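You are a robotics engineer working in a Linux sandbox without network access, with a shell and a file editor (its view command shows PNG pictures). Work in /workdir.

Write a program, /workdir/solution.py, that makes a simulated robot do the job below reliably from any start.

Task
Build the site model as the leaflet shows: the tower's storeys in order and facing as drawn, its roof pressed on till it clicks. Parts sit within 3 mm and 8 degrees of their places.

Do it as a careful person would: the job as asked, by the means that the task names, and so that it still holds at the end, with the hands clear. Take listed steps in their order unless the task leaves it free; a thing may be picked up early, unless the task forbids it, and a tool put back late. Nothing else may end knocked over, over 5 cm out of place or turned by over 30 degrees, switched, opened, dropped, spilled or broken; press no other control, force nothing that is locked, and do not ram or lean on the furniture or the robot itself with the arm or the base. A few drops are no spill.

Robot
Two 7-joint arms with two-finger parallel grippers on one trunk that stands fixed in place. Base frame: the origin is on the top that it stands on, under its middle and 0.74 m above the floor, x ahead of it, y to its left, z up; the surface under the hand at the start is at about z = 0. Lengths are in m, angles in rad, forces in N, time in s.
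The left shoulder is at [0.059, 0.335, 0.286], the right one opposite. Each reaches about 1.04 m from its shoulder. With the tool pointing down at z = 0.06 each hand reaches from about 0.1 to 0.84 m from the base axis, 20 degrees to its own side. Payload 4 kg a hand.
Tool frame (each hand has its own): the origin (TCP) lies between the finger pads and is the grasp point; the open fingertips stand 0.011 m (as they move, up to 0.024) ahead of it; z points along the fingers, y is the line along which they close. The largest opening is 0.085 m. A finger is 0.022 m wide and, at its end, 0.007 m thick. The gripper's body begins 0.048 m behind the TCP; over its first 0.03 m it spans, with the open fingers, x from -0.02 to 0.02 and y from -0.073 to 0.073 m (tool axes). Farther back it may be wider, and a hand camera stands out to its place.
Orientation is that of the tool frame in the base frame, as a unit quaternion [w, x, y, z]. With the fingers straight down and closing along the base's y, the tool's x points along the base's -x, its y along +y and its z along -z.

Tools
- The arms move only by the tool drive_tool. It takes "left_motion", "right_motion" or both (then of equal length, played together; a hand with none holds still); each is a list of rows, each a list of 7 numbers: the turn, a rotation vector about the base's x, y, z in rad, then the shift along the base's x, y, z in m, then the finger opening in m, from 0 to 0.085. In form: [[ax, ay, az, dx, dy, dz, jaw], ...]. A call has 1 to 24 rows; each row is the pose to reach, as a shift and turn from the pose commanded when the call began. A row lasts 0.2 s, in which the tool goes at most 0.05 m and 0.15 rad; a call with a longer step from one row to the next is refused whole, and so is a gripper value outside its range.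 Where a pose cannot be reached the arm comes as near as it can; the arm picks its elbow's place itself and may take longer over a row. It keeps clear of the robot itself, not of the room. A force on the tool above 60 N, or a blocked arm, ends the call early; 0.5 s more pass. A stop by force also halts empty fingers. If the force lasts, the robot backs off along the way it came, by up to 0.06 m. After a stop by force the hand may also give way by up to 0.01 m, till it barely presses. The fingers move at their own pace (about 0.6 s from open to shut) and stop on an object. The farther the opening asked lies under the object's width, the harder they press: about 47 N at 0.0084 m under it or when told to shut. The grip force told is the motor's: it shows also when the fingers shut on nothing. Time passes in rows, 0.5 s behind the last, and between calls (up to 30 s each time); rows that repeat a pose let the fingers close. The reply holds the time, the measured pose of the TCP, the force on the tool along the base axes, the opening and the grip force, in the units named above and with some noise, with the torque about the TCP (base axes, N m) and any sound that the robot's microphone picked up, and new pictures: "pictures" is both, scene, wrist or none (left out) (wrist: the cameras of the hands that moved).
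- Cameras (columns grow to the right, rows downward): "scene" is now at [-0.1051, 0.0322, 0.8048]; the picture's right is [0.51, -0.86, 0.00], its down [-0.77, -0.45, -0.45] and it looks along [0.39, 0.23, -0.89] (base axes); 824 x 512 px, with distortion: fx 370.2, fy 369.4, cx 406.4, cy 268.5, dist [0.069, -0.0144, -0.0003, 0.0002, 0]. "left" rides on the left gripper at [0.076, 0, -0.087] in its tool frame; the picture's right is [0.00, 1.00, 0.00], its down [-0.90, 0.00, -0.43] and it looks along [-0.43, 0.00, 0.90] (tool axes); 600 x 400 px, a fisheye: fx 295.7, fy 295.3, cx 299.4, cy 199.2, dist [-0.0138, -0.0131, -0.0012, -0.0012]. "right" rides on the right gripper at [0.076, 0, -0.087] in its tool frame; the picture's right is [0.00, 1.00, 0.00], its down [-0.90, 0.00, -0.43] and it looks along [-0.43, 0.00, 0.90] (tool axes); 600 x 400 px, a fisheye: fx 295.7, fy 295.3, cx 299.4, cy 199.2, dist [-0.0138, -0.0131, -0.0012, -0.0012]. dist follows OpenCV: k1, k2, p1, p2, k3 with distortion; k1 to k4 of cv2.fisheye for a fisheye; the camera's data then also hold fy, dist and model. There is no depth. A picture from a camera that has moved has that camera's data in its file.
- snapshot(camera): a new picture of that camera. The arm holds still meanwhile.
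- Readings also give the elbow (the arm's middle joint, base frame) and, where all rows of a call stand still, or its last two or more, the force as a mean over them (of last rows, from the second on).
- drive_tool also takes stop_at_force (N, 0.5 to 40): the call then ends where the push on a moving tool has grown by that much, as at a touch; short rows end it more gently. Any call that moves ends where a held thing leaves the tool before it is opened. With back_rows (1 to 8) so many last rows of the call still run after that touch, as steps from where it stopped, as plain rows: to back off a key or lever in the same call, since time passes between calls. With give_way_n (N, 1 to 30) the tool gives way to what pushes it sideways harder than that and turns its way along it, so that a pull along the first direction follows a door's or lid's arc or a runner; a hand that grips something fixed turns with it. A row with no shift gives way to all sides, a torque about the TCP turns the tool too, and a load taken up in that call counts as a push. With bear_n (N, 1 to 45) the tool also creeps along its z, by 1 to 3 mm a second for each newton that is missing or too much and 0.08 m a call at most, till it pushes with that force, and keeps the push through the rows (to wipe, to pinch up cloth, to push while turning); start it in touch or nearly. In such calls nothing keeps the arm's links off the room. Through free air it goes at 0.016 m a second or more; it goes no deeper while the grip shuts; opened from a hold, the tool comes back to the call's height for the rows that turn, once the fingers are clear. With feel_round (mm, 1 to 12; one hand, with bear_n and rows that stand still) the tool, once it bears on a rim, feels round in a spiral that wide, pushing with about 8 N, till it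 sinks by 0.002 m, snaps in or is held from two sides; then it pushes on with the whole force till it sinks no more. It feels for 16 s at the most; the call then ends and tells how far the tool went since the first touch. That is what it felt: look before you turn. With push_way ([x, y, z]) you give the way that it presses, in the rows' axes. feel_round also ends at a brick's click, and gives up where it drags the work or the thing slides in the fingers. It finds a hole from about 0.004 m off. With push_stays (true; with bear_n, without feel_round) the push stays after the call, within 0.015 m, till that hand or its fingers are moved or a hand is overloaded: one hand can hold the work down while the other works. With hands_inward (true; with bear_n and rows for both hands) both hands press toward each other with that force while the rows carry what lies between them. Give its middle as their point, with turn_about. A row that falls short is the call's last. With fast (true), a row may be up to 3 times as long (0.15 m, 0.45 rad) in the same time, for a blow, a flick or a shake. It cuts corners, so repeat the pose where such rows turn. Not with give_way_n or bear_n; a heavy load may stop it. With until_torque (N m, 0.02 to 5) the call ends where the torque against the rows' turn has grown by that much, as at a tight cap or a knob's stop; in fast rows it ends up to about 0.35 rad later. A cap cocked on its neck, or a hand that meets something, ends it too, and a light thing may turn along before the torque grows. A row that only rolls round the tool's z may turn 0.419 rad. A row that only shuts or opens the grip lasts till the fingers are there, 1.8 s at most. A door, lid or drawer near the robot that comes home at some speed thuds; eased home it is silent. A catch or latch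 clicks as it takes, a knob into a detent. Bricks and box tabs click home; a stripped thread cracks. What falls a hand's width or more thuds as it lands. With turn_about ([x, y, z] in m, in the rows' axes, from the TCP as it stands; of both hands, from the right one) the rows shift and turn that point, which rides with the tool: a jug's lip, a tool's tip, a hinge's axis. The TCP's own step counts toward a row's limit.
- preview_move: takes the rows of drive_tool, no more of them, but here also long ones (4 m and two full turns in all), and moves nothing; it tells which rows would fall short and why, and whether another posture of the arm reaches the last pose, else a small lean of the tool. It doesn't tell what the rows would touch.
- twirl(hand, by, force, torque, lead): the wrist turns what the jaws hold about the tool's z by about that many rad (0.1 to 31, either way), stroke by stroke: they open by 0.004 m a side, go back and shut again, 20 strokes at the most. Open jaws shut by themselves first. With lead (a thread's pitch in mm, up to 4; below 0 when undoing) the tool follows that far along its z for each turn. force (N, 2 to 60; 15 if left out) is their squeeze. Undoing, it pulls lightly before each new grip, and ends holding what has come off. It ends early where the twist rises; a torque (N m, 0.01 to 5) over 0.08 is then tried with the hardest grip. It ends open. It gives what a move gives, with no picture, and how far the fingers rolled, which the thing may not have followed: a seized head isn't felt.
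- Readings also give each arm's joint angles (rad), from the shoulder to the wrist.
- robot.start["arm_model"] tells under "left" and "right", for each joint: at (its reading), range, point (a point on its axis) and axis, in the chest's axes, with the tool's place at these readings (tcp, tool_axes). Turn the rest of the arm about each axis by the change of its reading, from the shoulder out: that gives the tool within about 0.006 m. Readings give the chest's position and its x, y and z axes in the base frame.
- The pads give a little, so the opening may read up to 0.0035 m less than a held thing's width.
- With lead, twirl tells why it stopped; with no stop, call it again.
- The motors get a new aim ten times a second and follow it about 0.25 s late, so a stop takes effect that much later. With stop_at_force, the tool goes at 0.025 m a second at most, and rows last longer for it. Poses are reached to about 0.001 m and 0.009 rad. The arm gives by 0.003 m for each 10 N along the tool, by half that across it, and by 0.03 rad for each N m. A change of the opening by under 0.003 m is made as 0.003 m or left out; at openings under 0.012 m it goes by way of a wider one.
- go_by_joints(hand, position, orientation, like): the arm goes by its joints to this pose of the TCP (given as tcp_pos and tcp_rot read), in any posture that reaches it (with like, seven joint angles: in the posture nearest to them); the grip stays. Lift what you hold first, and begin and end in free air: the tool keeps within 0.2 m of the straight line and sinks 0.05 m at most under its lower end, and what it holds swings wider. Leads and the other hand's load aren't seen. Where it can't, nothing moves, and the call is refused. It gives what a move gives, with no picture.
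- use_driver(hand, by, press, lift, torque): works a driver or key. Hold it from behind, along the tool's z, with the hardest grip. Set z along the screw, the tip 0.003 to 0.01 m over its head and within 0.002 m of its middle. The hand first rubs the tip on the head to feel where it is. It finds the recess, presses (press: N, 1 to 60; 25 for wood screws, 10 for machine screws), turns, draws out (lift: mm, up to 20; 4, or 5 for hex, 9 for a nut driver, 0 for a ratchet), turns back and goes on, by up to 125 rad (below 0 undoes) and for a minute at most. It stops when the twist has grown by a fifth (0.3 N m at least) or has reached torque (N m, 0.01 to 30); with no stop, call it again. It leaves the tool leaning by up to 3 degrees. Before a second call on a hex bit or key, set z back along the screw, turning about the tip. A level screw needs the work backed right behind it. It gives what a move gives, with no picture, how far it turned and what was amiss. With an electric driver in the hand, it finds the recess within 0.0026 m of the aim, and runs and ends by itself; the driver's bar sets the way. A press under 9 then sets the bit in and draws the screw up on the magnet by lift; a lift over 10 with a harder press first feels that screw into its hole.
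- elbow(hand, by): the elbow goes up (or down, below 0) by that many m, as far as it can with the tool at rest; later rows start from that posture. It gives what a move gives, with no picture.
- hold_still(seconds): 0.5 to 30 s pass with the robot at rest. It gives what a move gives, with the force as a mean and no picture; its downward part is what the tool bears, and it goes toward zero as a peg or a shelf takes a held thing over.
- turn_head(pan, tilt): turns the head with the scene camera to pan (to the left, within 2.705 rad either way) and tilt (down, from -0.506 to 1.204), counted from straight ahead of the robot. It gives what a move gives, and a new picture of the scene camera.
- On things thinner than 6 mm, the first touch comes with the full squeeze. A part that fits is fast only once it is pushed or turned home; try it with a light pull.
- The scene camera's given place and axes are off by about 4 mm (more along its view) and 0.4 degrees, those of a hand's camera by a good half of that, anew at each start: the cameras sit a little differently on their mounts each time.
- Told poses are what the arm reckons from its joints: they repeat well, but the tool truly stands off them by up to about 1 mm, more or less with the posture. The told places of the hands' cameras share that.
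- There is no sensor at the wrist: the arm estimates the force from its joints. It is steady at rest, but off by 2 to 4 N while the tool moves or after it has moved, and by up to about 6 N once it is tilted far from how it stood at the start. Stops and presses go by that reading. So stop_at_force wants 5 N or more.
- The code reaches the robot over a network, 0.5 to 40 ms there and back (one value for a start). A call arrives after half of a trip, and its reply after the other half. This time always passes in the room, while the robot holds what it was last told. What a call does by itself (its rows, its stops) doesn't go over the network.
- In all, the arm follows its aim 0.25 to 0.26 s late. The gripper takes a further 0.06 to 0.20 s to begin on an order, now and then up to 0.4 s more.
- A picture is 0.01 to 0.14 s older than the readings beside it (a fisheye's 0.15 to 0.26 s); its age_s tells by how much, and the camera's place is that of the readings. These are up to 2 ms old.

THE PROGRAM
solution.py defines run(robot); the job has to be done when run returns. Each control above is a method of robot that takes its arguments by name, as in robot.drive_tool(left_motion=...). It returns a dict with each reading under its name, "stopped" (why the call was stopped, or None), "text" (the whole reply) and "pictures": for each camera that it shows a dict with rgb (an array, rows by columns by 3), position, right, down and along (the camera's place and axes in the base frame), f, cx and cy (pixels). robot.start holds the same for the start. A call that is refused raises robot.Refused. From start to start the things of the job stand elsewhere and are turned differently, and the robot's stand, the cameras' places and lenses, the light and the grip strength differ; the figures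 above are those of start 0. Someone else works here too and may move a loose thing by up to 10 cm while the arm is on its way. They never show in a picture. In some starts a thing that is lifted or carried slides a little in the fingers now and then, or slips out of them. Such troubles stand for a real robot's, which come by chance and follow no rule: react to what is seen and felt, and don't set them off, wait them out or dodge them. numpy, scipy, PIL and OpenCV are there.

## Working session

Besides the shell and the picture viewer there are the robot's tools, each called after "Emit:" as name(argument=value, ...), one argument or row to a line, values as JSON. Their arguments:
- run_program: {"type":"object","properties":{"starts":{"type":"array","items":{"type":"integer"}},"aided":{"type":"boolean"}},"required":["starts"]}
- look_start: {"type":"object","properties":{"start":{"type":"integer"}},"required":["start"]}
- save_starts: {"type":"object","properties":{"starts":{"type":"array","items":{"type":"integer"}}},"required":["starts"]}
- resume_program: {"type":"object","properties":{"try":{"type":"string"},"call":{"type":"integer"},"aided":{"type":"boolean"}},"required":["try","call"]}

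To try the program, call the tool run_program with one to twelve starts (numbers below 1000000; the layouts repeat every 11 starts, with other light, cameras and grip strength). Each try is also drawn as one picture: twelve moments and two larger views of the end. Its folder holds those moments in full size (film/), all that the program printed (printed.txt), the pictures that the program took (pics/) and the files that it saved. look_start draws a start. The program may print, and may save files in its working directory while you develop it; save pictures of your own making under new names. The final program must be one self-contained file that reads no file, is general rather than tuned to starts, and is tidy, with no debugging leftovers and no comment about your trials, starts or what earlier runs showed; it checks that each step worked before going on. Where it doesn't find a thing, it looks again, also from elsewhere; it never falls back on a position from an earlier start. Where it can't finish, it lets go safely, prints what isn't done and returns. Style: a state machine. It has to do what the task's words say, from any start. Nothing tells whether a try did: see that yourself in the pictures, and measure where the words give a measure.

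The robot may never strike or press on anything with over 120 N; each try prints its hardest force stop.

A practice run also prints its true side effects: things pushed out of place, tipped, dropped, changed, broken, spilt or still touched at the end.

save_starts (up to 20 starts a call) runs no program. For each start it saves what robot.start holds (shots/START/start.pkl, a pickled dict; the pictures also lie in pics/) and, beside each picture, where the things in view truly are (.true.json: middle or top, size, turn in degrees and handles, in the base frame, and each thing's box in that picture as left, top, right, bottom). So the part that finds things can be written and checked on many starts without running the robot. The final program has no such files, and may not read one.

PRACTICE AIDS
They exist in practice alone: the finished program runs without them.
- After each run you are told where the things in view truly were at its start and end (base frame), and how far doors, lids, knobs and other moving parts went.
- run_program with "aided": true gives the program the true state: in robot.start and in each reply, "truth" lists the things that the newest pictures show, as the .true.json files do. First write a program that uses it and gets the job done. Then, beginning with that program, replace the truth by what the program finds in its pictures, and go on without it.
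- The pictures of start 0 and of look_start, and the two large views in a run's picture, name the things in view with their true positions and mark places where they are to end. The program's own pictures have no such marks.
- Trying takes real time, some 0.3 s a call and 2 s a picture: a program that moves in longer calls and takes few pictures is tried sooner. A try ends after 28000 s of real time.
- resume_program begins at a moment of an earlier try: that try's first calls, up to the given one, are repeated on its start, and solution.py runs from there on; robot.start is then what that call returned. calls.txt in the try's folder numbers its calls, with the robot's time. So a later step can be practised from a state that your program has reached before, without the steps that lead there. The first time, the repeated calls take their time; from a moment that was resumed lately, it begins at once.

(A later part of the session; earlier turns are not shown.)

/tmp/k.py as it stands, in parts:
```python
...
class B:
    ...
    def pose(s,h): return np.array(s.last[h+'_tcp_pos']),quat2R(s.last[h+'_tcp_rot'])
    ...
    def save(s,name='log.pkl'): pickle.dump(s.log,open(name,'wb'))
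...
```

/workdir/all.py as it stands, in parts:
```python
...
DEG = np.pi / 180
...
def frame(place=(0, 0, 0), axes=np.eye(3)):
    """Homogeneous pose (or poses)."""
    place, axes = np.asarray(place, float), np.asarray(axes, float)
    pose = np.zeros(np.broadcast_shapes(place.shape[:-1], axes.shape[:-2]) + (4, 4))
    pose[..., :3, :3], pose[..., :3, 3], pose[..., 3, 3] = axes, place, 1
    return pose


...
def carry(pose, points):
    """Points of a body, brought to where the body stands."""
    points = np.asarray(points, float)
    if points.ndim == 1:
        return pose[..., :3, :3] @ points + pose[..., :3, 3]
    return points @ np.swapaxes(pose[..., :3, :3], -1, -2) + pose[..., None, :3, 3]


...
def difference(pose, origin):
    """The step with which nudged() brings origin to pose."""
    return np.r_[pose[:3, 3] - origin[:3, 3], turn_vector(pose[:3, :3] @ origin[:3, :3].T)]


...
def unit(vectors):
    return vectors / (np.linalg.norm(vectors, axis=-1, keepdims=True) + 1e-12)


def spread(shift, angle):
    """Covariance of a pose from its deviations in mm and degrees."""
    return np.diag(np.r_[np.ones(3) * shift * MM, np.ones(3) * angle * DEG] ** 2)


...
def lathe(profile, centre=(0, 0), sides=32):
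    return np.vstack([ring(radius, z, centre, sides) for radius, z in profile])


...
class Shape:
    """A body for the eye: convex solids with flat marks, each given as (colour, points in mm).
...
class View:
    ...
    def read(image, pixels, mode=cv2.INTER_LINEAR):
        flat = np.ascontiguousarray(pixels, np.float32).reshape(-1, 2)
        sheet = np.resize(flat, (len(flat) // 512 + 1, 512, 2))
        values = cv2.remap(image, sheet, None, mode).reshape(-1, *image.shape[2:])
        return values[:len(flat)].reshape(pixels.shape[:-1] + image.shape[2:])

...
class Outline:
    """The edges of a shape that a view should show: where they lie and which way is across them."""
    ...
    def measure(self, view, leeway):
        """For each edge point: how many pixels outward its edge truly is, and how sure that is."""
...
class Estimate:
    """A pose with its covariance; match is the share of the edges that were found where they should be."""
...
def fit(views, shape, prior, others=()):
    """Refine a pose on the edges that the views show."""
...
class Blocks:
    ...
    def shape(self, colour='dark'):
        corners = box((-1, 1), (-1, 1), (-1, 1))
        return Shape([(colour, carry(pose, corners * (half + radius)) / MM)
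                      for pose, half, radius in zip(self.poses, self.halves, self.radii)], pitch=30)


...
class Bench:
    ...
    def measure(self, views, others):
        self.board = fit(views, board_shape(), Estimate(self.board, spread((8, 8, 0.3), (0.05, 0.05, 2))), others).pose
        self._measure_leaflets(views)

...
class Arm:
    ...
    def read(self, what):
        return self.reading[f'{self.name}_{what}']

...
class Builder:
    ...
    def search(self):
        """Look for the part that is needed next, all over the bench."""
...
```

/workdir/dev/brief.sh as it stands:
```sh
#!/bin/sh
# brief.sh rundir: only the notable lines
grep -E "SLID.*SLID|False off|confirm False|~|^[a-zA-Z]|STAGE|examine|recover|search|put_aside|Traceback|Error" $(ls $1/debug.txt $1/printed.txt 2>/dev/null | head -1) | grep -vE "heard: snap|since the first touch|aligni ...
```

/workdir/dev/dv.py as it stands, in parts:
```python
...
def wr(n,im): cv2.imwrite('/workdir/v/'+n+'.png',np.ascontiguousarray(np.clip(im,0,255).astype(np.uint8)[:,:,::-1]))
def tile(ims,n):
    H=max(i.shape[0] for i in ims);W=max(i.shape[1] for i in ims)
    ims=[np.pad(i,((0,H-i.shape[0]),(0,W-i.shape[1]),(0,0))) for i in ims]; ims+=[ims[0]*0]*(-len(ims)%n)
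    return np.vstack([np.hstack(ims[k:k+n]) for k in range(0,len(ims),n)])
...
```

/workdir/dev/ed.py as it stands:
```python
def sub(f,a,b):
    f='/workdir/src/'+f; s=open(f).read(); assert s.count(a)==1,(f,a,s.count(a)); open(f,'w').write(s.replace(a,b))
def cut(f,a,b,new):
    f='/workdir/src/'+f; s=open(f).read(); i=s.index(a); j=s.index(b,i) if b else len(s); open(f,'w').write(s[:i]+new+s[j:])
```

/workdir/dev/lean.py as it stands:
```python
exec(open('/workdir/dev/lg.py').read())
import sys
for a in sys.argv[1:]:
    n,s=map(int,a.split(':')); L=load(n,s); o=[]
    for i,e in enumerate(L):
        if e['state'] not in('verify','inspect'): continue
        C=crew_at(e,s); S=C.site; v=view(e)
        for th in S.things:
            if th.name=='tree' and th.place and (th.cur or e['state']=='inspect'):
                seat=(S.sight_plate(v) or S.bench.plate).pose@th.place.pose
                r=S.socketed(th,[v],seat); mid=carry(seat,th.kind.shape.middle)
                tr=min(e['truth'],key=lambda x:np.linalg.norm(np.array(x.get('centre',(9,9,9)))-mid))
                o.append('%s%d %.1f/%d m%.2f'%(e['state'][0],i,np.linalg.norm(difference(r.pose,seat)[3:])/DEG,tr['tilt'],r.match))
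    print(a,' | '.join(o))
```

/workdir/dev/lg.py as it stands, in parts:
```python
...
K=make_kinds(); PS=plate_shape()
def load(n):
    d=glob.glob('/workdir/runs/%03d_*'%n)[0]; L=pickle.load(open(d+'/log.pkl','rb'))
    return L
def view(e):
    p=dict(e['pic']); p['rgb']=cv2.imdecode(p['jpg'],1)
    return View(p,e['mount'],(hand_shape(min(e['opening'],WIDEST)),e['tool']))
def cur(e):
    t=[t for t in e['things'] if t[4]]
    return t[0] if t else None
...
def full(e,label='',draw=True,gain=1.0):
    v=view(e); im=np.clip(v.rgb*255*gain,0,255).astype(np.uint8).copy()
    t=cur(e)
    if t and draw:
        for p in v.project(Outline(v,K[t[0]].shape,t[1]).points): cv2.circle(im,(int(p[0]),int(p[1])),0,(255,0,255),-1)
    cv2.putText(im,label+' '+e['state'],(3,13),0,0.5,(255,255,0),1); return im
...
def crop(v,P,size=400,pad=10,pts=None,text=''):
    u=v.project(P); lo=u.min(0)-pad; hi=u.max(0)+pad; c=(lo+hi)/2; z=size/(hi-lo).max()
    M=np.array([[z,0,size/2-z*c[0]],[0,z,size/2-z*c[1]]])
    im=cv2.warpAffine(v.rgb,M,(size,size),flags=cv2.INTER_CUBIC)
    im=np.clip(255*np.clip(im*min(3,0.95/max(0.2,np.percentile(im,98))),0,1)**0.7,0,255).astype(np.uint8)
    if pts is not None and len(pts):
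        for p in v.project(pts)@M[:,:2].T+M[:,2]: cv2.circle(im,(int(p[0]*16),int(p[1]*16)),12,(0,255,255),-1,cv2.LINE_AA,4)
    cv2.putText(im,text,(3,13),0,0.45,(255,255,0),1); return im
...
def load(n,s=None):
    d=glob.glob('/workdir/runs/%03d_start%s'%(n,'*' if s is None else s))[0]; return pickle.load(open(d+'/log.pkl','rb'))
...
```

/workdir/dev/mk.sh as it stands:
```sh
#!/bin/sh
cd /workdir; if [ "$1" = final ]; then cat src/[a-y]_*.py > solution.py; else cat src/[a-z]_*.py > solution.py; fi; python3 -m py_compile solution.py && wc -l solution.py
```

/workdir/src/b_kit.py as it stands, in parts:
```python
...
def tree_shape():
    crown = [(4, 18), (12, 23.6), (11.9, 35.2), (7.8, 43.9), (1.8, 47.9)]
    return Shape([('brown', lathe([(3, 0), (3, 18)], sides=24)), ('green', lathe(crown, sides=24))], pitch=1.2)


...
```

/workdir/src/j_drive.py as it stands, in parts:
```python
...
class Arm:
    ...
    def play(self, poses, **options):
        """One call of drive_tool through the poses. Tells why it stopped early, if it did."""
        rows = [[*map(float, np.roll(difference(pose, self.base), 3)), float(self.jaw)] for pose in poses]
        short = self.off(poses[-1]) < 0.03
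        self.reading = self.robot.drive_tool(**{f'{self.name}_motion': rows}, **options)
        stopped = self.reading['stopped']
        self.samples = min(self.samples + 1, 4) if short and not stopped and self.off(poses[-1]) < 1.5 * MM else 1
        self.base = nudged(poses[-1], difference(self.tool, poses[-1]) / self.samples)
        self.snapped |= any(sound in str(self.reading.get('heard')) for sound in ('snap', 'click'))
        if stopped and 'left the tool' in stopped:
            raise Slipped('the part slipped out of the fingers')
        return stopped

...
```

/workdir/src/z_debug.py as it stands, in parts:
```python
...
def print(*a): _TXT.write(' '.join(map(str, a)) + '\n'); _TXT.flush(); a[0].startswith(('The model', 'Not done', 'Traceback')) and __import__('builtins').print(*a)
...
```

Emit:
run_program(
  starts=[132,133,134,135,136,137],
  aided=true,
)

```text
start 132: the program ran to its end; ended at 471 s after 280 calls; force stops 0; side effects: none; picture: runs/022_start132/film.png
truly, at the start (base frame, m): orange storey block middle [0.454, 0.495, 0.018], turned -25.0 degrees; white storey block middle [0.038, 0.484, 0.011], turned 36.0 degrees; teal storey block middle [0.14, 0.466, 0.011], turned -33.0 degrees; white storey block middle [0.292, 0.484, 0.019], turned 8.0 degrees; blue storey block middle [0.358, 0.645, 0.017], turned -61.0 degrees; market hall middle [0.419, 0.177, 0.027], turned 14.0 degrees; planetarium dome middle [0.181, -0.014, 0.026], turned -174.0 degrees; foot bridge middle [0.414, 0.329, 0.017], turned -85.0 degrees; model tree middle [0.218, 0.095, 0.032], turned -82.0 degrees; model tree middle [0.111, 0.169, 0.024], turned 159.0 degrees; model tree middle [0.158, 0.088, 0.024], turned 121.0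 degrees; tower roof middle [0.229, 0.621, 0.025], turned 172.0 degrees; control board leaflet middle [0.622, 0.525, 0.133], turned -90.0 degrees; site model leaflet middle [0.602, 0.044, 0.133], turned -88.0 degrees; site plate middle [0.286, 0.3, 0.077], turned -90.0 degrees; model kit board middle [0.323, 0.3, 0.009], turned -90.0 degrees
truly, at the end (base frame, m): orange storey block middle [0.308, 0.357, 0.04], turned 90.0 degrees; white storey block middle [0.308, 0.346, 0.106], turned -91.0 degrees; teal storey block middle [0.308, 0.368, 0.084], turned 90.0 degrees; white storey block middle [0.308, 0.346, 0.062], turned -90.0 degrees; blue storey block middle [0.308, 0.368, 0.128], turned 90.0 degrees; market hall middle [0.332, 0.234, 0.048], turned -90.0 degrees; planetarium dome middle [0.243, 0.216, 0.05], turned 150.0 degrees; foot bridge middle [0.241, 0.296, 0.048], turned -90.0 degrees; model tree middle [0.231, 0.4, 0.053], turned 127.0 degrees; model tree middle [0.282, 0.26, 0.053], turned -166.0 degrees; model tree middle [0.229, 0.358, 0.053], turned 2.0 degrees; tower roof middle [0.308, 0.357, 0.157], turned 90.0 degrees
The model is built.

start 133: the program ran to its end; ended at 482 s after 299 calls; force stops 0; side effects: none; picture: runs/022_start133/film.png
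truly, at the start (base frame, m): orange storey block middle [0.446, 0.342, 0.019], turned 109.0 degrees; white storey block middle [0.191, 0.508, 0.018], turned -79.0 degrees; teal storey block middle [0.07, 0.437, 0.011], turned -29.0 degrees; white storey block middle [0.369, 0.511, 0.019], turned 45.0 degrees; blue storey block middle [0.273, 0.623, 0.019], turned 136.0 degrees; market hall middle [0.471, 0.235, 0.023], turned -12.0 degrees; planetarium dome middle [0.42, -0.044, 0.026], turned -154.0 degrees; foot bridge middle [0.457, 0.11, 0.015], turned -37.0 degrees; model tree middle [0.236, 0.034, 0.032], turned -139.0 degrees; model tree middle [0.115, 0.259, 0.024], turned 105.0 degrees; model tree middle [0.153, 0.178, 0.024], turned 4.0 degrees; tower roof middle [0.436, 0.639, 0.023], turned 133.0 degrees; site model leaflet middle [0.622, 0.075, 0.133], turned -90.0 degrees; control board leaflet middle [0.622, 0.525, 0.133], turned -90.0 degrees; site plate middle [0.286, 0.3, 0.077], turned -90.0 degrees; model kit board middle [0.323, 0.3, 0.009], turned -90.0 degrees
truly, at the end (base frame, m): orange storey block middle [0.308, 0.357, 0.04], turned 90.0 degrees; white storey block middle [0.309, 0.346, 0.106], turned -90.0 degrees; teal storey block middle [0.308, 0.368, 0.084], turned 90.0 degrees; white storey block middle [0.308, 0.346, 0.062], turned -90.0 degrees; blue storey block middle [0.308, 0.368, 0.128], turned 90.0 degrees; market hall middle [0.332, 0.234, 0.048], turned 90.0 degrees; planetarium dome middle [0.243, 0.215, 0.05], turned 90.0 degrees; foot bridge middle [0.241, 0.296, 0.048], turned 90.0 degrees; model tree middle [0.23, 0.401, 0.053], turned 115.0 degrees; model tree middle [0.23, 0.359, 0.053], turned 61.0 degrees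; model tree middle [0.282, 0.26, 0.053], turned 40.0 degrees; tower roof middle [0.308, 0.357, 0.157], turned 90.0 degrees
The model is built.

start 134: the program ran to its end; ended at 563 s after 334 calls; force stops 0; side effects: none; picture: runs/022_start134/film.png
truly, at the start (base frame, m): orange storey block middle [0.329, -0.168, 0.019], turned -90.0 degrees; white storey block middle [0.23, -0.145, 0.019], turned -47.0 degrees; teal storey block middle [0.01, -0.168, 0.011], turned 127.0 degrees; white storey block middle [0.406, -0.159, 0.017], turned 71.0 degrees; blue storey block middle [0.374, -0.035, 0.019], turned -90.0 degrees; market hall middle [0.376, -0.316, 0.027], turned 3.0 degrees; planetarium dome middle [0.356, -0.636, 0.029], turned -162.0 degrees; foot bridge middle [0.387, -0.392, 0.017], turned 28.0 degrees; model tree middle [0.062, -0.494, 0.024], turned 102.0 degrees; model tree middle [0.17, -0.589, 0.032], turned 141.0 degrees; model tree middle [-0.02, -0.429, 0.024], turned 134.0 degrees; tower roof middle [0.183, -0.002, 0.021], turned -94.0 degrees; site model leaflet middle [0.559, -0.599, 0.133], turned -86.0 degrees; control board leaflet middle [0.572, -0.125, 0.133], turned -90.0 degrees; model kit board middle [0.273, -0.35, 0.009], turned -90.0 degrees; site plate middle [0.236, -0.35, 0.077], turned -90.0 degrees
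truly, at the end (base frame, m): orange storey block middle [0.258, -0.293, 0.04], turned -90.0 degrees; white storey block middle [0.258, -0.305, 0.106], turned -90.0 degrees; teal storey block middle [0.258, -0.283, 0.084], turned 90.0 degrees; white storey block middle [0.258, -0.304, 0.062], turned -90.0 degrees; blue storey block middle [0.258, -0.283, 0.128], turned 90.0 degrees; market hall middle [0.282, -0.416, 0.048], turned 90.0 degrees; planetarium dome middle [0.193, -0.435, 0.05], turned 120.0 degrees; foot bridge middle [0.191, -0.354, 0.048], turned -90.0 degrees; model tree middle [0.18, -0.25, 0.053], turned -133.0 degrees; model tree middle [0.181, -0.292, 0.053], turned -12.0 degrees; model tree middle [0.232, -0.391, 0.053], turned -121.0 degrees; tower roof middle [0.258, -0.293, 0.157], turned 90.0 degrees; drop off tray middle [0.458, 0.27, 0.03], turned -90.0 degrees
The model is built.

start 135: the program ran to its end; ended at 571 s after 329 calls; force stops 0; side effects: none; picture: runs/022_start135/film.png
truly, at the start (base frame, m): orange storey block middle [0.466, -0.235, 0.016], turned 94.0 degrees; white storey block middle [0.247, -0.12, 0.019], turned 61.0 degrees; teal storey block middle [0.073, -0.155, 0.011], turned 89.0 degrees; white storey block middle [0.477, -0.317, 0.011], turned 78.0 degrees; blue storey block middle [0.202, 0.038, 0.017], turned 79.0 degrees; market hall middle [0.459, -0.421, 0.025], turned -139.0 degrees; planetarium dome middle [0.182, -0.639, 0.025], turned -158.0 degrees; foot bridge middle [0.349, -0.497, 0.017], turned -74.0 degrees; model tree middle [0.074, -0.407, 0.024], turned 118.0 degrees; model tree middle [0.118, -0.218, 0.024], turned 131.0 degrees; model tree middle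 [0.248, -0.474, 0.032], turned 157.0 degrees; tower roof middle [0.421, -0.018, 0.025], turned -120.0 degrees; control board leaflet middle [0.622, -0.075, 0.133], turned -90.0 degrees; site model leaflet middle [0.624, -0.519, 0.133], turned -90.0 degrees; model kit board middle [0.323, -0.3, 0.009], turned -90.0 degrees; site plate middle [0.286, -0.3, 0.077], turned -90.0 degrees
truly, at the end (base frame, m): orange storey block middle [0.308, -0.243, 0.04], turned -90.0 degrees; white storey block middle [0.308, -0.254, 0.062], turned -90.0 degrees; teal storey block middle [0.309, -0.233, 0.084], turned 90.0 degrees; white storey block middle [0.308, -0.254, 0.106], turned -90.0 degrees; blue storey block middle [0.308, -0.233, 0.128], turned 90.0 degrees; market hall middle [0.332, -0.366, 0.048], turned 90.0 degrees; planetarium dome middle [0.243, -0.385, 0.05], turned 150.0 degrees; foot bridge middle [0.241, -0.304, 0.048], turned 90.0 degrees; model tree middle [0.231, -0.2, 0.053], turned -124.0 degrees; model tree middle [0.281, -0.34, 0.053], turned 166.0 degrees; model tree middle [0.23, -0.242, 0.053], turned -158.0 degrees; tower roof middle [0.308, -0.243, 0.157], turned 90.0 degrees
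The model is built.

start 136: the program ran to its end; ended at 502 s after 305 calls; force stops 0; side effects: none; picture: runs/022_start136/film.png
truly, at the start (base frame, m): orange storey block middle [0.422, -0.05, 0.019], turned -33.0 degrees; white storey block middle [0.04, -0.117, 0.011], turned -36.0 degrees; teal storey block middle [0.251, -0.006, 0.019], turned 107.0 degrees; white storey block middle [0.44, -0.128, 0.019], turned 2.0 degrees; blue storey block middle [0.463, 0.041, 0.017], turned 126.0 degrees; market hall middle [0.46, -0.269, 0.025], turned 139.0 degrees; planetarium dome middle [0.369, -0.495, 0.029], turned -19.0 degrees; foot bridge middle [0.452, -0.406, 0.016], turned 1.0 degrees; model tree middle [0.118, -0.444, 0.024], turned -146.0 degrees; model tree middle [0.153, -0.24, 0.024], turned -130.0 degrees; model tree middle [0.251, -0.471, 0.032], turned 13.0 degrees; tower roof middle [0.412, 0.14, 0.022], turned 178.0 degrees; site model leaflet middle [0.622, -0.425, 0.133], turned -90.0 degrees; control board leaflet middle [0.622, 0.025, 0.133], turned -90.0 degrees; site plate middle [0.286, -0.2, 0.077], turned -90.0 degrees; model kit board middle [0.323, -0.2, 0.009], turned -90.0 degrees
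truly, at the end (base frame, m): orange storey block middle [0.308, -0.143, 0.04], turned -90.0 degrees; white storey block middle [0.308, -0.154, 0.106], turned -90.0 degrees; teal storey block middle [0.308, -0.132, 0.084], turned 90.0 degrees; white storey block middle [0.308, -0.154, 0.062], turned -90.0 degrees; blue storey block middle [0.308, -0.132, 0.128], turned 90.0 degrees; market hall middle [0.332, -0.266, 0.048], turned -90.0 degrees; planetarium dome middle [0.243, -0.285, 0.05], turned -30.0 degrees; foot bridge middle [0.241, -0.204, 0.048], turned -90.0 degrees; model tree middle [0.23, -0.099, 0.053], turned 4.0 degrees; model tree middle [0.23, -0.141, 0.053], turned -84.0 degrees; model tree middle [0.282, -0.24, 0.053], turned 65.0 degrees; tower roof middle [0.308, -0.143, 0.157], turned -90.0 degrees
The model is built.

start 137: the program ran to its end; ended at 480 s after 278 calls; force stops 0; side effects: none; picture: runs/022_start137/film.png
truly, at the start (base frame, m): orange storey block middle [0.457, 0.38, 0.018], turned 124.0 degrees; white storey block middle [0.125, 0.468, 0.011], turned -71.0 degrees; teal storey block middle [0.264, 0.583, 0.019], turned -154.0 degrees; white storey block middle [0.342, 0.473, 0.019], turned -136.0 degrees; blue storey block middle [0.434, 0.538, 0.019], turned 44.0 degrees; market hall middle [0.417, 0.181, 0.027], turned -100.0 degrees; planetarium dome middle [0.254, -0.046, 0.026], turned -96.0 degrees; foot bridge middle [0.431, 0.085, 0.017], turned 126.0 degrees; model tree middle [0.233, 0.035, 0.032], turned 153.0 degrees; model tree middle [0.125, 0.259, 0.024], turned 124.0 degrees; model tree middle [0.166, 0.201, 0.024], turned -96.0 degrees; tower roof middle [0.38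, 0.637, 0.024], turned 115.0 degrees; control board leaflet middle [0.622, 0.525, 0.133], turned -90.0 degrees; site model leaflet middle [0.585, 0.081, 0.133], turned -90.0 degrees; site plate middle [0.286, 0.3, 0.077], turned -90.0 degrees; model kit board middle [0.323, 0.3, 0.009], turned -90.0 degrees
truly, at the end (base frame, m): orange storey block middle [0.308, 0.357, 0.04], turned 90.0 degrees; white storey block middle [0.308, 0.346, 0.106], turned -90.0 degrees; teal storey block middle [0.308, 0.368, 0.084], turned 90.0 degrees; white storey block middle [0.308, 0.346, 0.062], turned -90.0 degrees; blue storey block middle [0.308, 0.368, 0.128], turned 90.0 degrees; market hall middle [0.332, 0.234, 0.048], turned -90.0 degrees; planetarium dome middle [0.243, 0.216, 0.05], turned -30.0 degrees; foot bridge middle [0.241, 0.296, 0.048], turned 90.0 degrees; model tree middle [0.23, 0.401, 0.053], turned 32.0 degrees; model tree middle [0.282, 0.26, 0.053], turned 165.0 degrees; model tree middle [0.23, 0.357, 0.053], turned 172.0 degrees; tower roof middle [0.308, 0.357, 0.157], turned -90.0 degrees
The model is built.
```

```bash
cd /workdir; ls runs/022_start132; for s in 132 133 134 135 136 137; do echo "== $s"; sh dev/brief.sh runs/022_start$s 170; done
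```

```text
calls.txt
debug.txt
film
film.png
log.pkl
pics
printed.txt
solution.py
== 132
The model is built.
== 133
      ~ heard: thud / stopped in row 9 (left hand): the held thing left the tool; the commanded pose is now the measured one
carry_over: the part slipped out of the fingers
[432.4] recover (cpu 0.4) lacking []
The model is built.
== 134
[104.8] choose (cpu 0.7) >>> pink right cost 12.6 w18 tilt 0 STAGE [ 0.28 -0.06  0.01] at [ 387. -392.   17.] up 1.00
    #30 confirm False [-0.09 -0.06 -0.   -0.04 -0.06 -0.09] m0.00 c-0.99
grip: the part is not between the fingers
[159.9] recover (cpu 1.5) lacking []
The model is built.
== 135
[119.8] choose (cpu 1.0) >>> pink right cost 8.8 w18 tilt 0 STAGE [ 0.31 -0.01  0.01] at [ 350. -498.   17.] up 1.00
    #68 confirm False [ 0.09 -0.25 -0.17  0.22  0.04  0.04] m0.00 c-0.82
grip: the part is not between the fingers
[422.6] recover (cpu 0.8) lacking []
    SLID inhand [-3.55  0.23  9.62  0.08 -8.56 -0.28] m0.87 SLID
The model is built.
== 136
      ~ stopped in row 5 (left hand): the held thing left the tool; the commanded pose is now the measured one
press: the part slipped out of the fingers
[484.1] recover (cpu 0.3) lacking []
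The model is built.
== 137
The model is built.
```

```bash
cd /workdir && tail -22 runs/022_start136/debug.txt | cut -c1-170; grep -A5 -B3 "confirm False" runs/022_start134/debug.txt runs/022_start135/debug.txt | cut -d: -f2- | cut -c1-150 | sed 's#runs/022_start13./debug.txt-##'; for f in runs/022_*/debug.txt; do awk -v f=$f '/>>>/{for(i=1;i<=NF;i++) if($i==">>>") k=$(i+1)} /blocked:/{n[k]++} /felt:/{m[k]++} END{printf "%s:", f; for(x in n) printf " %s b%d f%d", x, n[x]-m[x], m[x]; print ""}' $f; done
```

```text
[469.2] choose (cpu 0.0) 
    elbow [ 0.8  0.7 -0.5] -> [ 0.9  0.6 -0.3] tool [0.4 0.1 0.4 0.  0.  0. ] F [0.1, 4.0, -0.9] 
    #92 on roof: [ 0.05 -0.16  1.55  0.23  0.11 -0.24] F [-0.4, 1.5, 2.7] None
    #92 pressed: [ 0.15 -0.56  1.25  0.11  0.   -0.24] F [-2.5, 6.3, 18.6] None
    #92 pressed: [ 0.15 -0.66  1.15  0.   -0.23 -0.36] F [-3.5, 8.7, 27.1] None
      ~ heard: snap
    #92 pressed: [ 0.25 -0.66  0.05 -0.23 -0.34 -0.36] F [-4.1, 12.1, 35.6] None
      ~ stopped in row 5 (left hand): the held thing left the tool; the commanded pose is now the measured one
press: the part slipped out of the fingers
[484.1] recover (cpu 0.3) lacking []
[488.8] choose (cpu 0.0) 
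    elbow [ 0.8  0.9 -0.4] -> [ 0.9  0.9 -0.2] tool [0.1 0.1 0.2 0.  0.  0. ] F [-0.1, 2.2, 1.0] 
    #94 in place yellow: True off [ 0.62 -0.23 -0.48 -1.01  0.11 -0.07] m0.81 s33
    #94 in place purple: True off [-0.18  0.35 -0.1  -0.21  0.14  0.  ] m0.68 s29
    #94 in place pink: True off [-0.27  0.24  0.06 -0.09  0.06  0.01] m0.81 s43
    #94 in place green: True off [ 0.59 -0.11 -0.19 -0.32  0.34 -0.  ] m0.87 s13
    #94 in place green: True off [ 0.    0.61  0.17 -0.44  0.02 -0.02] m0.88 s13
    #94 in place green: True off [ 0.02  0.47 -0.1  -0.15  0.14  0.01] m0.80 s12
    #94 in place red: True off [-0.2   0.51 -0.1  -0.26 -0.13 -0.36] m0.91 s33
[488.8] inspect (cpu 2.4) 
The model is built.
[491.8] finish (cpu 0.1) 
    elbow [1.5 0.6 0.4] -> [1.4 0.6 0.2] tool [0.3 0.2 0.4 0.  0.  0. ] F [-0.4, -2.7, 1.9] 
    elbow [ 0.9  0.6 -0.5] -> [ 1.   0.6 -0.3] tool [ 0.3 -0.1  0.1  0.   0.   0. ] F [0.4, -0.9, 2.4] 
[127.8] reach (cpu 4.2) m0.99 c0.97 q [ 1.   0.9 -0.   1.3  0.   1.3 -0. ]
    #30 confirm False [-0.09 -0.06 -0.   -0.04 -0.06 -0.09] m0.00 c-0.99
 the part is not between the fingers
[159.9] recover (cpu 1.5) lacking []
[164.9] choose (cpu 1.1) >>> pink left cost 8.6 w18 tilt 22 direct at [225. -66.  17.] up 1.00
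[164.9] reach (cpu 1.0) m1.00 c0.97 q [ 1.1  0.8 -0.   1.4  0.   1.3 -0.1]
    #33 confirm True [ 0.5   0.03 -0.36 -0.06  0.18  0.06] m0.98 c0.97
--
 True off [ 0.37 -0.48  0.95  0.55  0.06 -0.18] m0.92 s115
[407.7] choose (cpu 0.5) >>> teal left cost 3.6 w42 tilt 0 direct at [  74. -157.   11.] up 1.00
[407.7] reach (cpu 2.7) m0.88 c0.71 q [ 1.4  0.7 -0.3  1.7  0.3  0.8 -0.2]
    #68 confirm False [ 0.09 -0.25 -0.17  0.22  0.04  0.04] m0.00 c-0.82
 the part is not between the fingers
[422.6] recover (cpu 0.8) lacking []
[426.1] choose (cpu 0.2) >>> teal left cost 2.7 w42 tilt -7 direct at [ 159. -193.   11.] up 1.00
    elbow [ 1.2  0.4 -0.4] -> [ 1.2  0.4 -0.4] tool [-0.1 -0.1 -0.2  0.2 -0.  -0. ] F [1.0, 0.6, -0.1] 
[426.1] reach (cpu 1.0) m0.84 c0.70 q [ 1.2  0.7 -0.3  1.7  0.3  0.7 -0.1]
runs/022_start132/debug.txt: green b1 f0
runs/022_start133/debug.txt: green b1 f1
runs/022_start134/debug.txt: green b2 f1
runs/022_start135/debug.txt: green b1 f1
runs/022_start136/debug.txt: green b3 f2
runs/022_start137/debug.txt: green b1 f1
```

```bash
cd /workdir && cat > dev/blocks.py <<'E'
exec(open('/workdir/dev/lg.py').read())
import re
for d in sorted(sum([glob.glob('runs/%s_*'%a) for a in sys.argv[1:]],[])):
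    L=pickle.load(open(d+'/log.pkl','rb')); txt=open(d+'/debug.txt').read()
    for i,e in enumerate(L):
        t=cur(e)
        if t and t[0] in('tree',) and e['state'] in('blocked','seated'):
            goal=e['plate']@e['goal']
            R=e['tool'][:3,:3]; xh=unit(R[:,0]*(1,1,0)); yh=np.cross(Z,xh)
            m=re.search(r'#%d (blocked|seated): \[([^\]]*)\].*seen \[([^\]]*)\] m([\d.]+)'%i,txt)
            off=np.array(m.group(2).split(),float); seen=np.array(m.group(3).split(),float)
            m2=re.search(r'#%d felt: \[([^\]]*)\]'%i,txt); felt=np.array(m2.group(1).split(),float)[:3] if m2 else None
            o=''
            if e['truth']:
                mid=carry(t[1],K[t[0]].shape.middle); tr=min(e['truth'],key=lambda x:np.linalg.norm(np.array(x.get('centre',(9,9,9)))-mid))
                pl=[x for x in e['truth'] if 'plate' in x['name']][0]; tp=np.array(pl['centre'])+e['goal'][:3,3]; dd_=(np.array(tr['centre'])-tp)*1e3
                o='true %.1f %.1f tilt %d'%(dd_@xh,dd_@yh,tr['tilt'])
            print(d[5:],i,e['arm'][0],e['state'][:4],'pitch %d'%(np.arcsin(R[2,0])/DEG),'tool %.1f %.1f %.1f'%(off[:3]@xh,off[:3]@yh,off[2]),'seen %.1f %.1f %.1f'%(seen[:3]@xh,seen[:3]@yh,seen[2]),o,'' if felt is None else 'felt %.1f %.1f %.1f'%(felt@xh,felt@yh,felt[2]))
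E
python3 dev/blocks.py 022
```

```text
022_start132 33 r seat pitch -15 tool -0.3 0.4 -0.2 seen -0.4 1.1 -0.5 true 1.3 1.1 tilt 1 
022_start132 39 r bloc pitch -22 tool 0.8 1.0 8.0 seen 0.6 0.9 8.6 true 2.1 1.3 tilt 1 
022_start132 41 r seat pitch -22 tool -0.2 0.3 0.1 seen -0.6 -0.1 -0.9 true 1.1 0.3 tilt 0 
022_start132 47 r seat pitch -30 tool -0.5 -0.2 -0.7 seen -0.5 -0.3 -0.9 true 0.3 -0.4 tilt 0 
022_start133 34 r seat pitch -15 tool -0.3 0.3 0.0 seen -0.6 0.6 -0.5 true -0.1 0.7 tilt 1 
022_start133 41 r bloc pitch -22 tool 0.4 1.1 8.7 seen 0.5 0.4 8.4 true 2.1 0.3 tilt 0 
022_start133 44 r bloc pitch -22 tool -0.1 0.5 8.1 seen 0.3 0.2 8.2 true 2.1 0.3 tilt 1 felt -0.8 0.6 -0.8
022_start133 45 r seat pitch -22 tool -0.8 0.6 -0.8 seen -1.2 0.7 -1.0 true 0.1 1.3 tilt 1 
022_start133 51 r seat pitch -30 tool -0.6 0.0 -0.6 seen -0.9 0.3 -0.7 true -0.7 0.6 tilt 1 
022_start134 42 r bloc pitch -46 tool 0.6 -0.2 8.3 seen 0.7 -0.1 8.4 true 2.0 -1.1 tilt 0 
022_start134 44 r seat pitch -46 tool -0.2 -0.2 -0.6 seen -0.3 -0.4 -0.7 true 0.1 -1.6 tilt 0 
022_start134 50 r seat pitch -37 tool -0.5 -0.1 -0.6 seen -0.4 -0.0 -1.1 true 0.8 -1.4 tilt 0 
022_start134 56 r bloc pitch -38 tool 0.4 -0.1 7.8 seen 0.3 0.1 7.9 true 2.0 0.9 tilt 0 
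022_start134 58 r bloc pitch -38 tool 0.2 0.2 7.6 seen -0.1 0.1 7.8 true 1.0 0.6 tilt 0 felt -0.1 -0.6 -1.5
022_start134 59 r seat pitch -38 tool -0.1 -0.6 -1.5 seen -0.9 -0.4 -1.1 true 0.3 -0.6 tilt 0 
022_start135 38 l bloc pitch -22 tool 0.3 -0.3 7.9 seen -0.1 -0.1 8.0 true 1.1 -0.3 tilt 1 
022_start135 40 l bloc pitch -22 tool -0.3 -0.9 8.6 seen -0.2 -0.9 8.0 true 1.5 -1.7 tilt 1 felt -0.8 0.1 -0.5
022_start135 41 l seat pitch -22 tool -0.8 0.1 -0.5 seen -1.5 0.5 -1.1 true 0.3 0.2 tilt 1 
022_start135 47 l seat pitch -30 tool -0.1 0.2 -0.8 seen -0.1 0.1 -0.5 true -0.7 -0.2 tilt 1 
022_start135 53 r seat pitch -45 tool 0.2 0.5 -0.6 seen 0.1 0.3 -0.7 true 0.7 -0.1 tilt 1 
022_start136 31 r bloc pitch -21 tool 0.8 -0.6 8.1 seen 1.6 0.0 8.2 true 1.2 0.3 tilt 1 
022_start136 33 r seat pitch -22 tool -0.5 -0.2 -0.8 seen 0.0 -0.1 -0.8 true 0.2 0.3 tilt 0 
022_start136 39 r bloc pitch -37 tool 0.4 -0.1 8.3 seen 0.4 -0.2 8.4 true 0.5 -0.8 tilt 1 
022_start136 41 r bloc pitch -37 tool -0.2 -0.4 8.3 seen -0.1 -0.7 8.2 true 0.5 -0.7 tilt 1 felt -0.2 -0.1 -0.5
022_start136 42 r seat pitch -37 tool -0.2 -0.1 -0.5 seen -0.4 0.4 -0.8 true 0.5 -0.7 tilt 1 
022_start136 48 r bloc pitch -37 tool 0.0 -0.5 8.0 seen 0.2 -0.1 7.9 true 1.4 -0.6 tilt 1 
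022_start136 50 r bloc pitch -37 tool 0.1 -0.0 7.9 seen -0.1 0.1 8.0 true 0.4 -0.6 tilt 1 felt -0.3 -0.0 -0.7
022_start136 51 r seat pitch -37 tool -0.3 -0.0 -0.7 seen -0.2 0.2 -0.4 true 0.4 -0.6 tilt 1 
022_start137 33 r seat pitch -15 tool 0.1 0.5 0.2 seen -0.3 1.0 -0.3 true -0.1 0.7 tilt 0 
022_start137 40 r bloc pitch -22 tool 0.5 -0.1 8.2 seen 1.4 -0.8 8.9 true 1.2 0.3 tilt 1 
022_start137 42 r bloc pitch -21 tool 0.3 -0.2 8.3 seen 2.2 -1.2 8.9 true 2.2 -0.7 tilt 2 felt -0.6 -0.3 -0.7
022_start137 43 r seat pitch -21 tool -0.6 -0.3 -0.7 seen -0.3 -0.8 -0.2 true 0.1 -0.7 tilt 2 
022_start137 49 r seat pitch -29 tool 0.4 0.7 -0.8 seen 0.9 0.2 -0.5 true 1.3 0.6 tilt 1 
```

```bash
cd /workdir && cat > dev/treecal.py <<'E'
exec(open('/workdir/dev/lg.py').read())
import os
if not os.path.exists('/tmp/trees.pkl'):
    D=[]
    for d in sorted(glob.glob('runs/022_*')+glob.glob('runs/020_*')+glob.glob('runs/019_*')):
        L=pickle.load(open(d+'/log.pkl','rb'))
        for i,e in enumerate(L):
            t=cur(e)
            if t and t[0]=='tree' and e['state'] in('reach','grip','align','verify') and e['truth'] and not (e['state']=='align' and L[i-1]['state']=='align'):
                mid=carry(t[1],K['tree'].shape.middle); tr=min(e['truth'],key=lambda x:np.linalg.norm(np.array(x.get('centre',(9,9,9)))-mid))
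                if tr['tilt']<=1 and np.linalg.norm(mid-tr['centre'])<0.008: e['tr']=tr; e['truth']=None; D.append(e)
    pickle.dump(D,open('/tmp/trees.pkl','wb'))
D=pickle.load(open('/tmp/trees.pkl','rb')); sh=K['tree'].shape; print(sh.middle)
R={}
for e in D:
    v=view(e); pose=frame(np.array(e['tr']['centre'])-(0,0,0.024))
    h=unit((v.eye-pose[:3,3])*(1,1,0)); pose[:3,:3]=np.c_[h,np.cross(Z,h),Z]
    o=Outline(v,sh,pose); off,trust,br=o.measure(v,np.full(len(o.points),2.0)); loc=o.local*1e3; mm=off*o.pixel*1e3
    up=o.across@unit(np.cross(np.cross(unit(pose[:3,3]-v.eye),Z),unit(pose[:3,3]-v.eye)))
    for name,m in dict(foot=(loc[:,2]<0.5)&(up<-0.7),trunk=(o.colour=='brown')&(abs(up)<0.3),low=(o.colour=='green')&(up<-0.8),lowside=(o.colour=='green')&(up<-0.3)&(up>-0.8),side=(o.colour=='green')&(abs(up)<0.15),upside=(o.colour=='green')&(up>0.3)&(up<0.8),top=(o.colour=='green')&(up>0.8)).items():
        m=m&(trust>0.2)
        if m.any(): R.setdefault((e['state'],name),[]).append(np.mean(mm[m]))
for k in sorted(R): print(k,len(R[k]),'%.2f sd %.2f'%(np.median(R[k]),np.std(R[k])))
E
python3 dev/treecal.py
```

```text
[0.   0.   0.02]
('align', 'foot') 59 -0.73 sd 0.67
('align', 'low') 59 -0.61 sd 0.46
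('align', 'lowside') 53 -0.54 sd 0.48
('align', 'side') 13 -0.21 sd 0.72
('align', 'top') 53 0.24 sd 0.47
('align', 'trunk') 59 -0.32 sd 0.11
('align', 'upside') 59 0.23 sd 0.27
('grip', 'foot') 51 -0.80 sd 0.57
('grip', 'low') 51 -0.68 sd 0.48
('grip', 'lowside') 46 -0.66 sd 0.40
('grip', 'side') 53 -0.24 sd 0.21
('grip', 'top') 52 0.11 sd 0.49
('grip', 'trunk') 51 -0.24 sd 0.12
('grip', 'upside') 53 0.05 sd 0.36
('reach', 'foot') 53 -0.74 sd 0.65
('reach', 'low') 53 -0.39 sd 0.57
('reach', 'lowside') 53 -0.41 sd 0.39
('reach', 'side') 53 -0.26 sd 0.19
('reach', 'top') 53 -0.23 sd 0.57
('reach', 'trunk') 53 -0.30 sd 0.19
('reach', 'upside') 53 -0.11 sd 0.36
('verify', 'foot') 6 1.80 sd 0.83
('verify', 'low') 48 -0.53 sd 0.50
('verify', 'lowside') 48 -0.57 sd 0.40
('verify', 'side') 48 -0.46 sd 0.22
('verify', 'top') 48 -0.10 sd 0.50
('verify', 'trunk') 47 -0.13 sd 0.37
('verify', 'upside') 48 -0.04 sd 0.31
```

```bash
cd /workdir && cat > /tmp/t.py <<'E'
exec(open('/workdir/dev/lg.py').read())
D=[e for e in pickle.load(open('/tmp/trees.pkl','rb')) if e['state'] in('grip','reach','verify')]; sh=K['tree'].shape
P=[];S=[]
for e in D:
    v=view(e); pose=frame(np.array(e['tr']['centre'])-(0,0,0.024))
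    h=unit((v.eye-pose[:3,3])*(1,1,0)); pose[:3,:3]=np.c_[h,np.cross(Z,h),Z]
    o=Outline(v,sh,pose); off,trust,br=o.measure(v,np.full(len(o.points),2.0)); loc=o.local*1e3; mm=off*o.pixel*1e3
    a=o.across@pose[:3,:3]; rad=unit(o.local*(1,1,0))
    for k in np.flatnonzero(trust>0.2):
        if e['state']=='verify' and loc[k,2]<10: continue
        P.append((loc[k,2],(a[k]*rad[k]).sum(),a[k,2],mm[k],a[k,0],o.colour[k]=='brown',o.pixel[k]*1e3))
P=np.array(P); np.save('/tmp/P.npy',P)
for lo,hi,b in ((-1,0.5,1),(0.5,17,1),(17.5,18.5,0),(18.5,23,0),(23.3,23.9,0),(24,35,0),(35.1,35.3,0),(35.4,43.8,0),(43.85,43.95,0),(44,47.8,0),(47.85,48,0)):
    m=(P[:,0]>lo)&(P[:,0]<hi)&(P[:,5]==b)
    if m.sum()>20:
        A=P[m][:,1:3]; x=np.linalg.lstsq(A,P[m,3],rcond=0.05)[0]; print(lo,hi,m.sum(),'dr %.2f dz %.2f'%tuple(x),'mean n',A.mean(0),'mean %.2f'%P[m,3].mean())
print(P[:,6].mean())
e=[e for e in D if e['state']=='grip']
ims=[]
for k in (3,11,19,27):
    v=view(e[k]); pose=frame(np.array(e[k]['tr']['centre'])-(0,0,0.024)); ims.append(crop(v,carry(pose,sh.corners),400,4,Outline(v,sh,pose).points[::3]))
wr('a',tile(ims,4))
E
python3 /tmp/t.py
```

```text
-1 0.5 1202 dr -0.63 dz 0.39 mean n [ 0.8  -0.53] mean -0.71
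0.5 17 2508 dr -0.24 dz -0.00 mean n [1.   0.01] mean -0.24
17.5 18.5 251 dr -1.84 dz -0.42 mean n [ 0.48 -0.87] mean -0.52
18.5 23 549 dr -0.33 dz 0.47 mean n [ 0.57 -0.82] mean -0.57
23.3 23.9 4588 dr -0.44 dz 0.28 mean n [ 0.82 -0.49] mean -0.50
24 35 2936 dr -0.27 dz -0.01 mean n [1.   0.05] mean -0.27
35.1 35.3 764 dr -0.25 dz -0.06 mean n [0.96 0.25] mean -0.26
35.4 43.8 2282 dr -0.02 dz -0.01 mean n [0.9  0.43] mean -0.02
43.85 43.95 1657 dr -0.02 dz -0.25 mean n [0.72 0.68] mean -0.19
44 47.8 1071 dr 0.05 dz 0.08 mean n [0.55 0.83] mean 0.10
47.85 48 627 dr 0.17 dz -0.01 mean n [0.34 0.93] mean 0.05
0.49629756505173467
```

View /workdir/v/a.png

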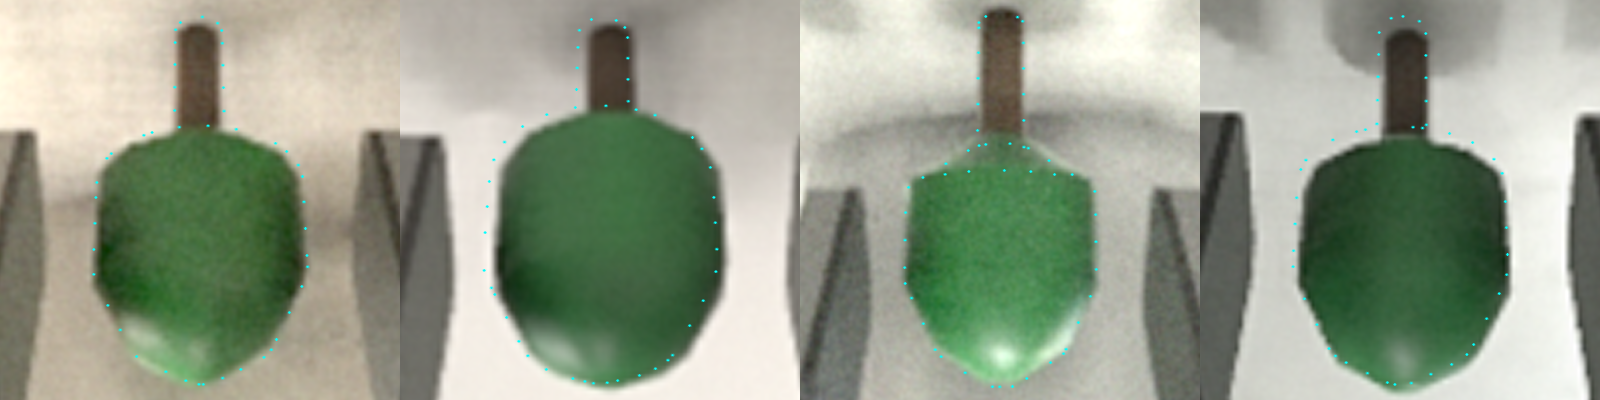

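```bash
cd /workdir && cat > /tmp/t.py <<'E'
exec(open('/workdir/dev/lg.py').read())
D=pickle.load(open('/tmp/trees.pkl','rb'))
V=[view(e) for e in D]
def mk(trunk,crown): return Shape([('brown', lathe(trunk, sides=24)), ('green', lathe(crown, sides=24))], pitch=1.2)
for name,sh in (('old',K['tree'].shape),('new',mk([(2.4,0),(3,0.8),(3,18.4)],[(4,18.4),(12,24.1),(11.95,35.5),(7.95,44.2),(1.9,48.2)])),('new2',mk([(2.4,0),(3,1),(3,18.5)],[(4,18.5),(12,24.3),(11.95,35.8),(7.95,44.4),(1.9,48.3)]))):
    R={}
    for e,v in zip(D,V):
        pose=frame(np.array(e['tr']['centre'])-(0,0,0.024)); h=unit((v.eye-pose[:3,3])*(1,1,0))
        r=fit([v],sh,Estimate(pose,spread((2,2,0.3),(0.5,0.5,3)))); d=difference(r.pose,pose)*1e3
        R.setdefault(e['state'],[]).append((d[:3]@h,d[2],d[3:]@np.cross(Z,h)/1e3/DEG,r.match))
    print(name,*['%s %s'%(k,np.mean(R[k],0)) for k in R])
E
python3 /tmp/t.py
```

```text
old reach [-0.55 -0.05  0.08  0.89] grip [-1.11  0.05  0.01  0.78] align [-1.33  0.14 -0.05  0.75] verify [-0.73 -0.05 -0.01  0.71]
new reach [-0.04 -0.07  0.07  0.88] grip [-0.48 -0.06  0.03  0.77] align [-0.68  0.04 -0.02  0.76] verify [-0.24 -0.09  0.01  0.7 ]
new2 reach [ 0.13 -0.09  0.1   0.87] grip [-0.31 -0.11  0.08  0.77] align [-0.54 -0.02  0.02  0.77] verify [-0.04 -0.1   0.02  0.69]
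```

```bash
cd /workdir && python3 - <<'E'
exec(open('dev/ed.py').read())
sub('b_kit.py',"""    crown = [(4, 18), (12, 23.6), (11.9, 35.2), (7.8, 43.9), (1.8, 47.9)]
    return Shape([('brown', lathe([(3, 0), (3, 18)], sides=24)), ('green', lathe(crown, sides=24))], pitch=1.2)
""","""    trunk, crown = [(2.4, 0), (3, 1), (3, 18.5)], [(4, 18.5), (12, 24.3), (11.95, 35.8), (7.95, 44.4), (1.9, 48.3)]
    return Shape([('brown', lathe(trunk, sides=24)), ('green', lathe(crown, sides=24))], pitch=1.2)
""")
sub('j_drive.py',"        if stopped and 'left the tool' in stopped:","        if self.held and stopped and 'left the tool' in stopped:")
E
sh dev/mk.sh; python3 dev/lean.py 22:132 22:133 22:134 21:38 | cut -c1-250
```

```text
2200 solution.py
22:132 v34 3.1/0 m0.72 | v42 1.9/0 m0.79 | v48 2.1/0 m0.75 | i87 1.3/0 m0.97 | i87 1.1/0 m0.95 | i87 1.4/0 m0.84
22:133 v35 0.2/0 m0.79 | v46 2.2/0 m0.72 | v52 1.0/0 m0.80 | i94 0.9/0 m0.86 | i94 3.5/0 m0.63 | i94 0.5/0 m0.68
22:134 v45 1.5/0 m0.85 | v51 2.9/0 m0.69 | v60 3.3/0 m0.72 | i101 1.9/0 m0.65 | i101 1.3/0 m0.93 | i101 0.7/0 m0.79
21:38 v49 2.6/0 m0.89 | v55 0.6/0 m0.78 | v68 4.3/6 m0.80 | i122 1.4/0 m0.88 | i122 9.2/12 m0.81 | i122 1.0/0 m0.67 | i123 0.0/0 m0.00 | i123 10.1/12 m0.90 | i123 0.6/0 m0.01 | i124 3.3/0 m0.99 | i124 9.8/12 m0.80 | i124 0.2/0 m0.83 | v138 11.4/0 m0.
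```

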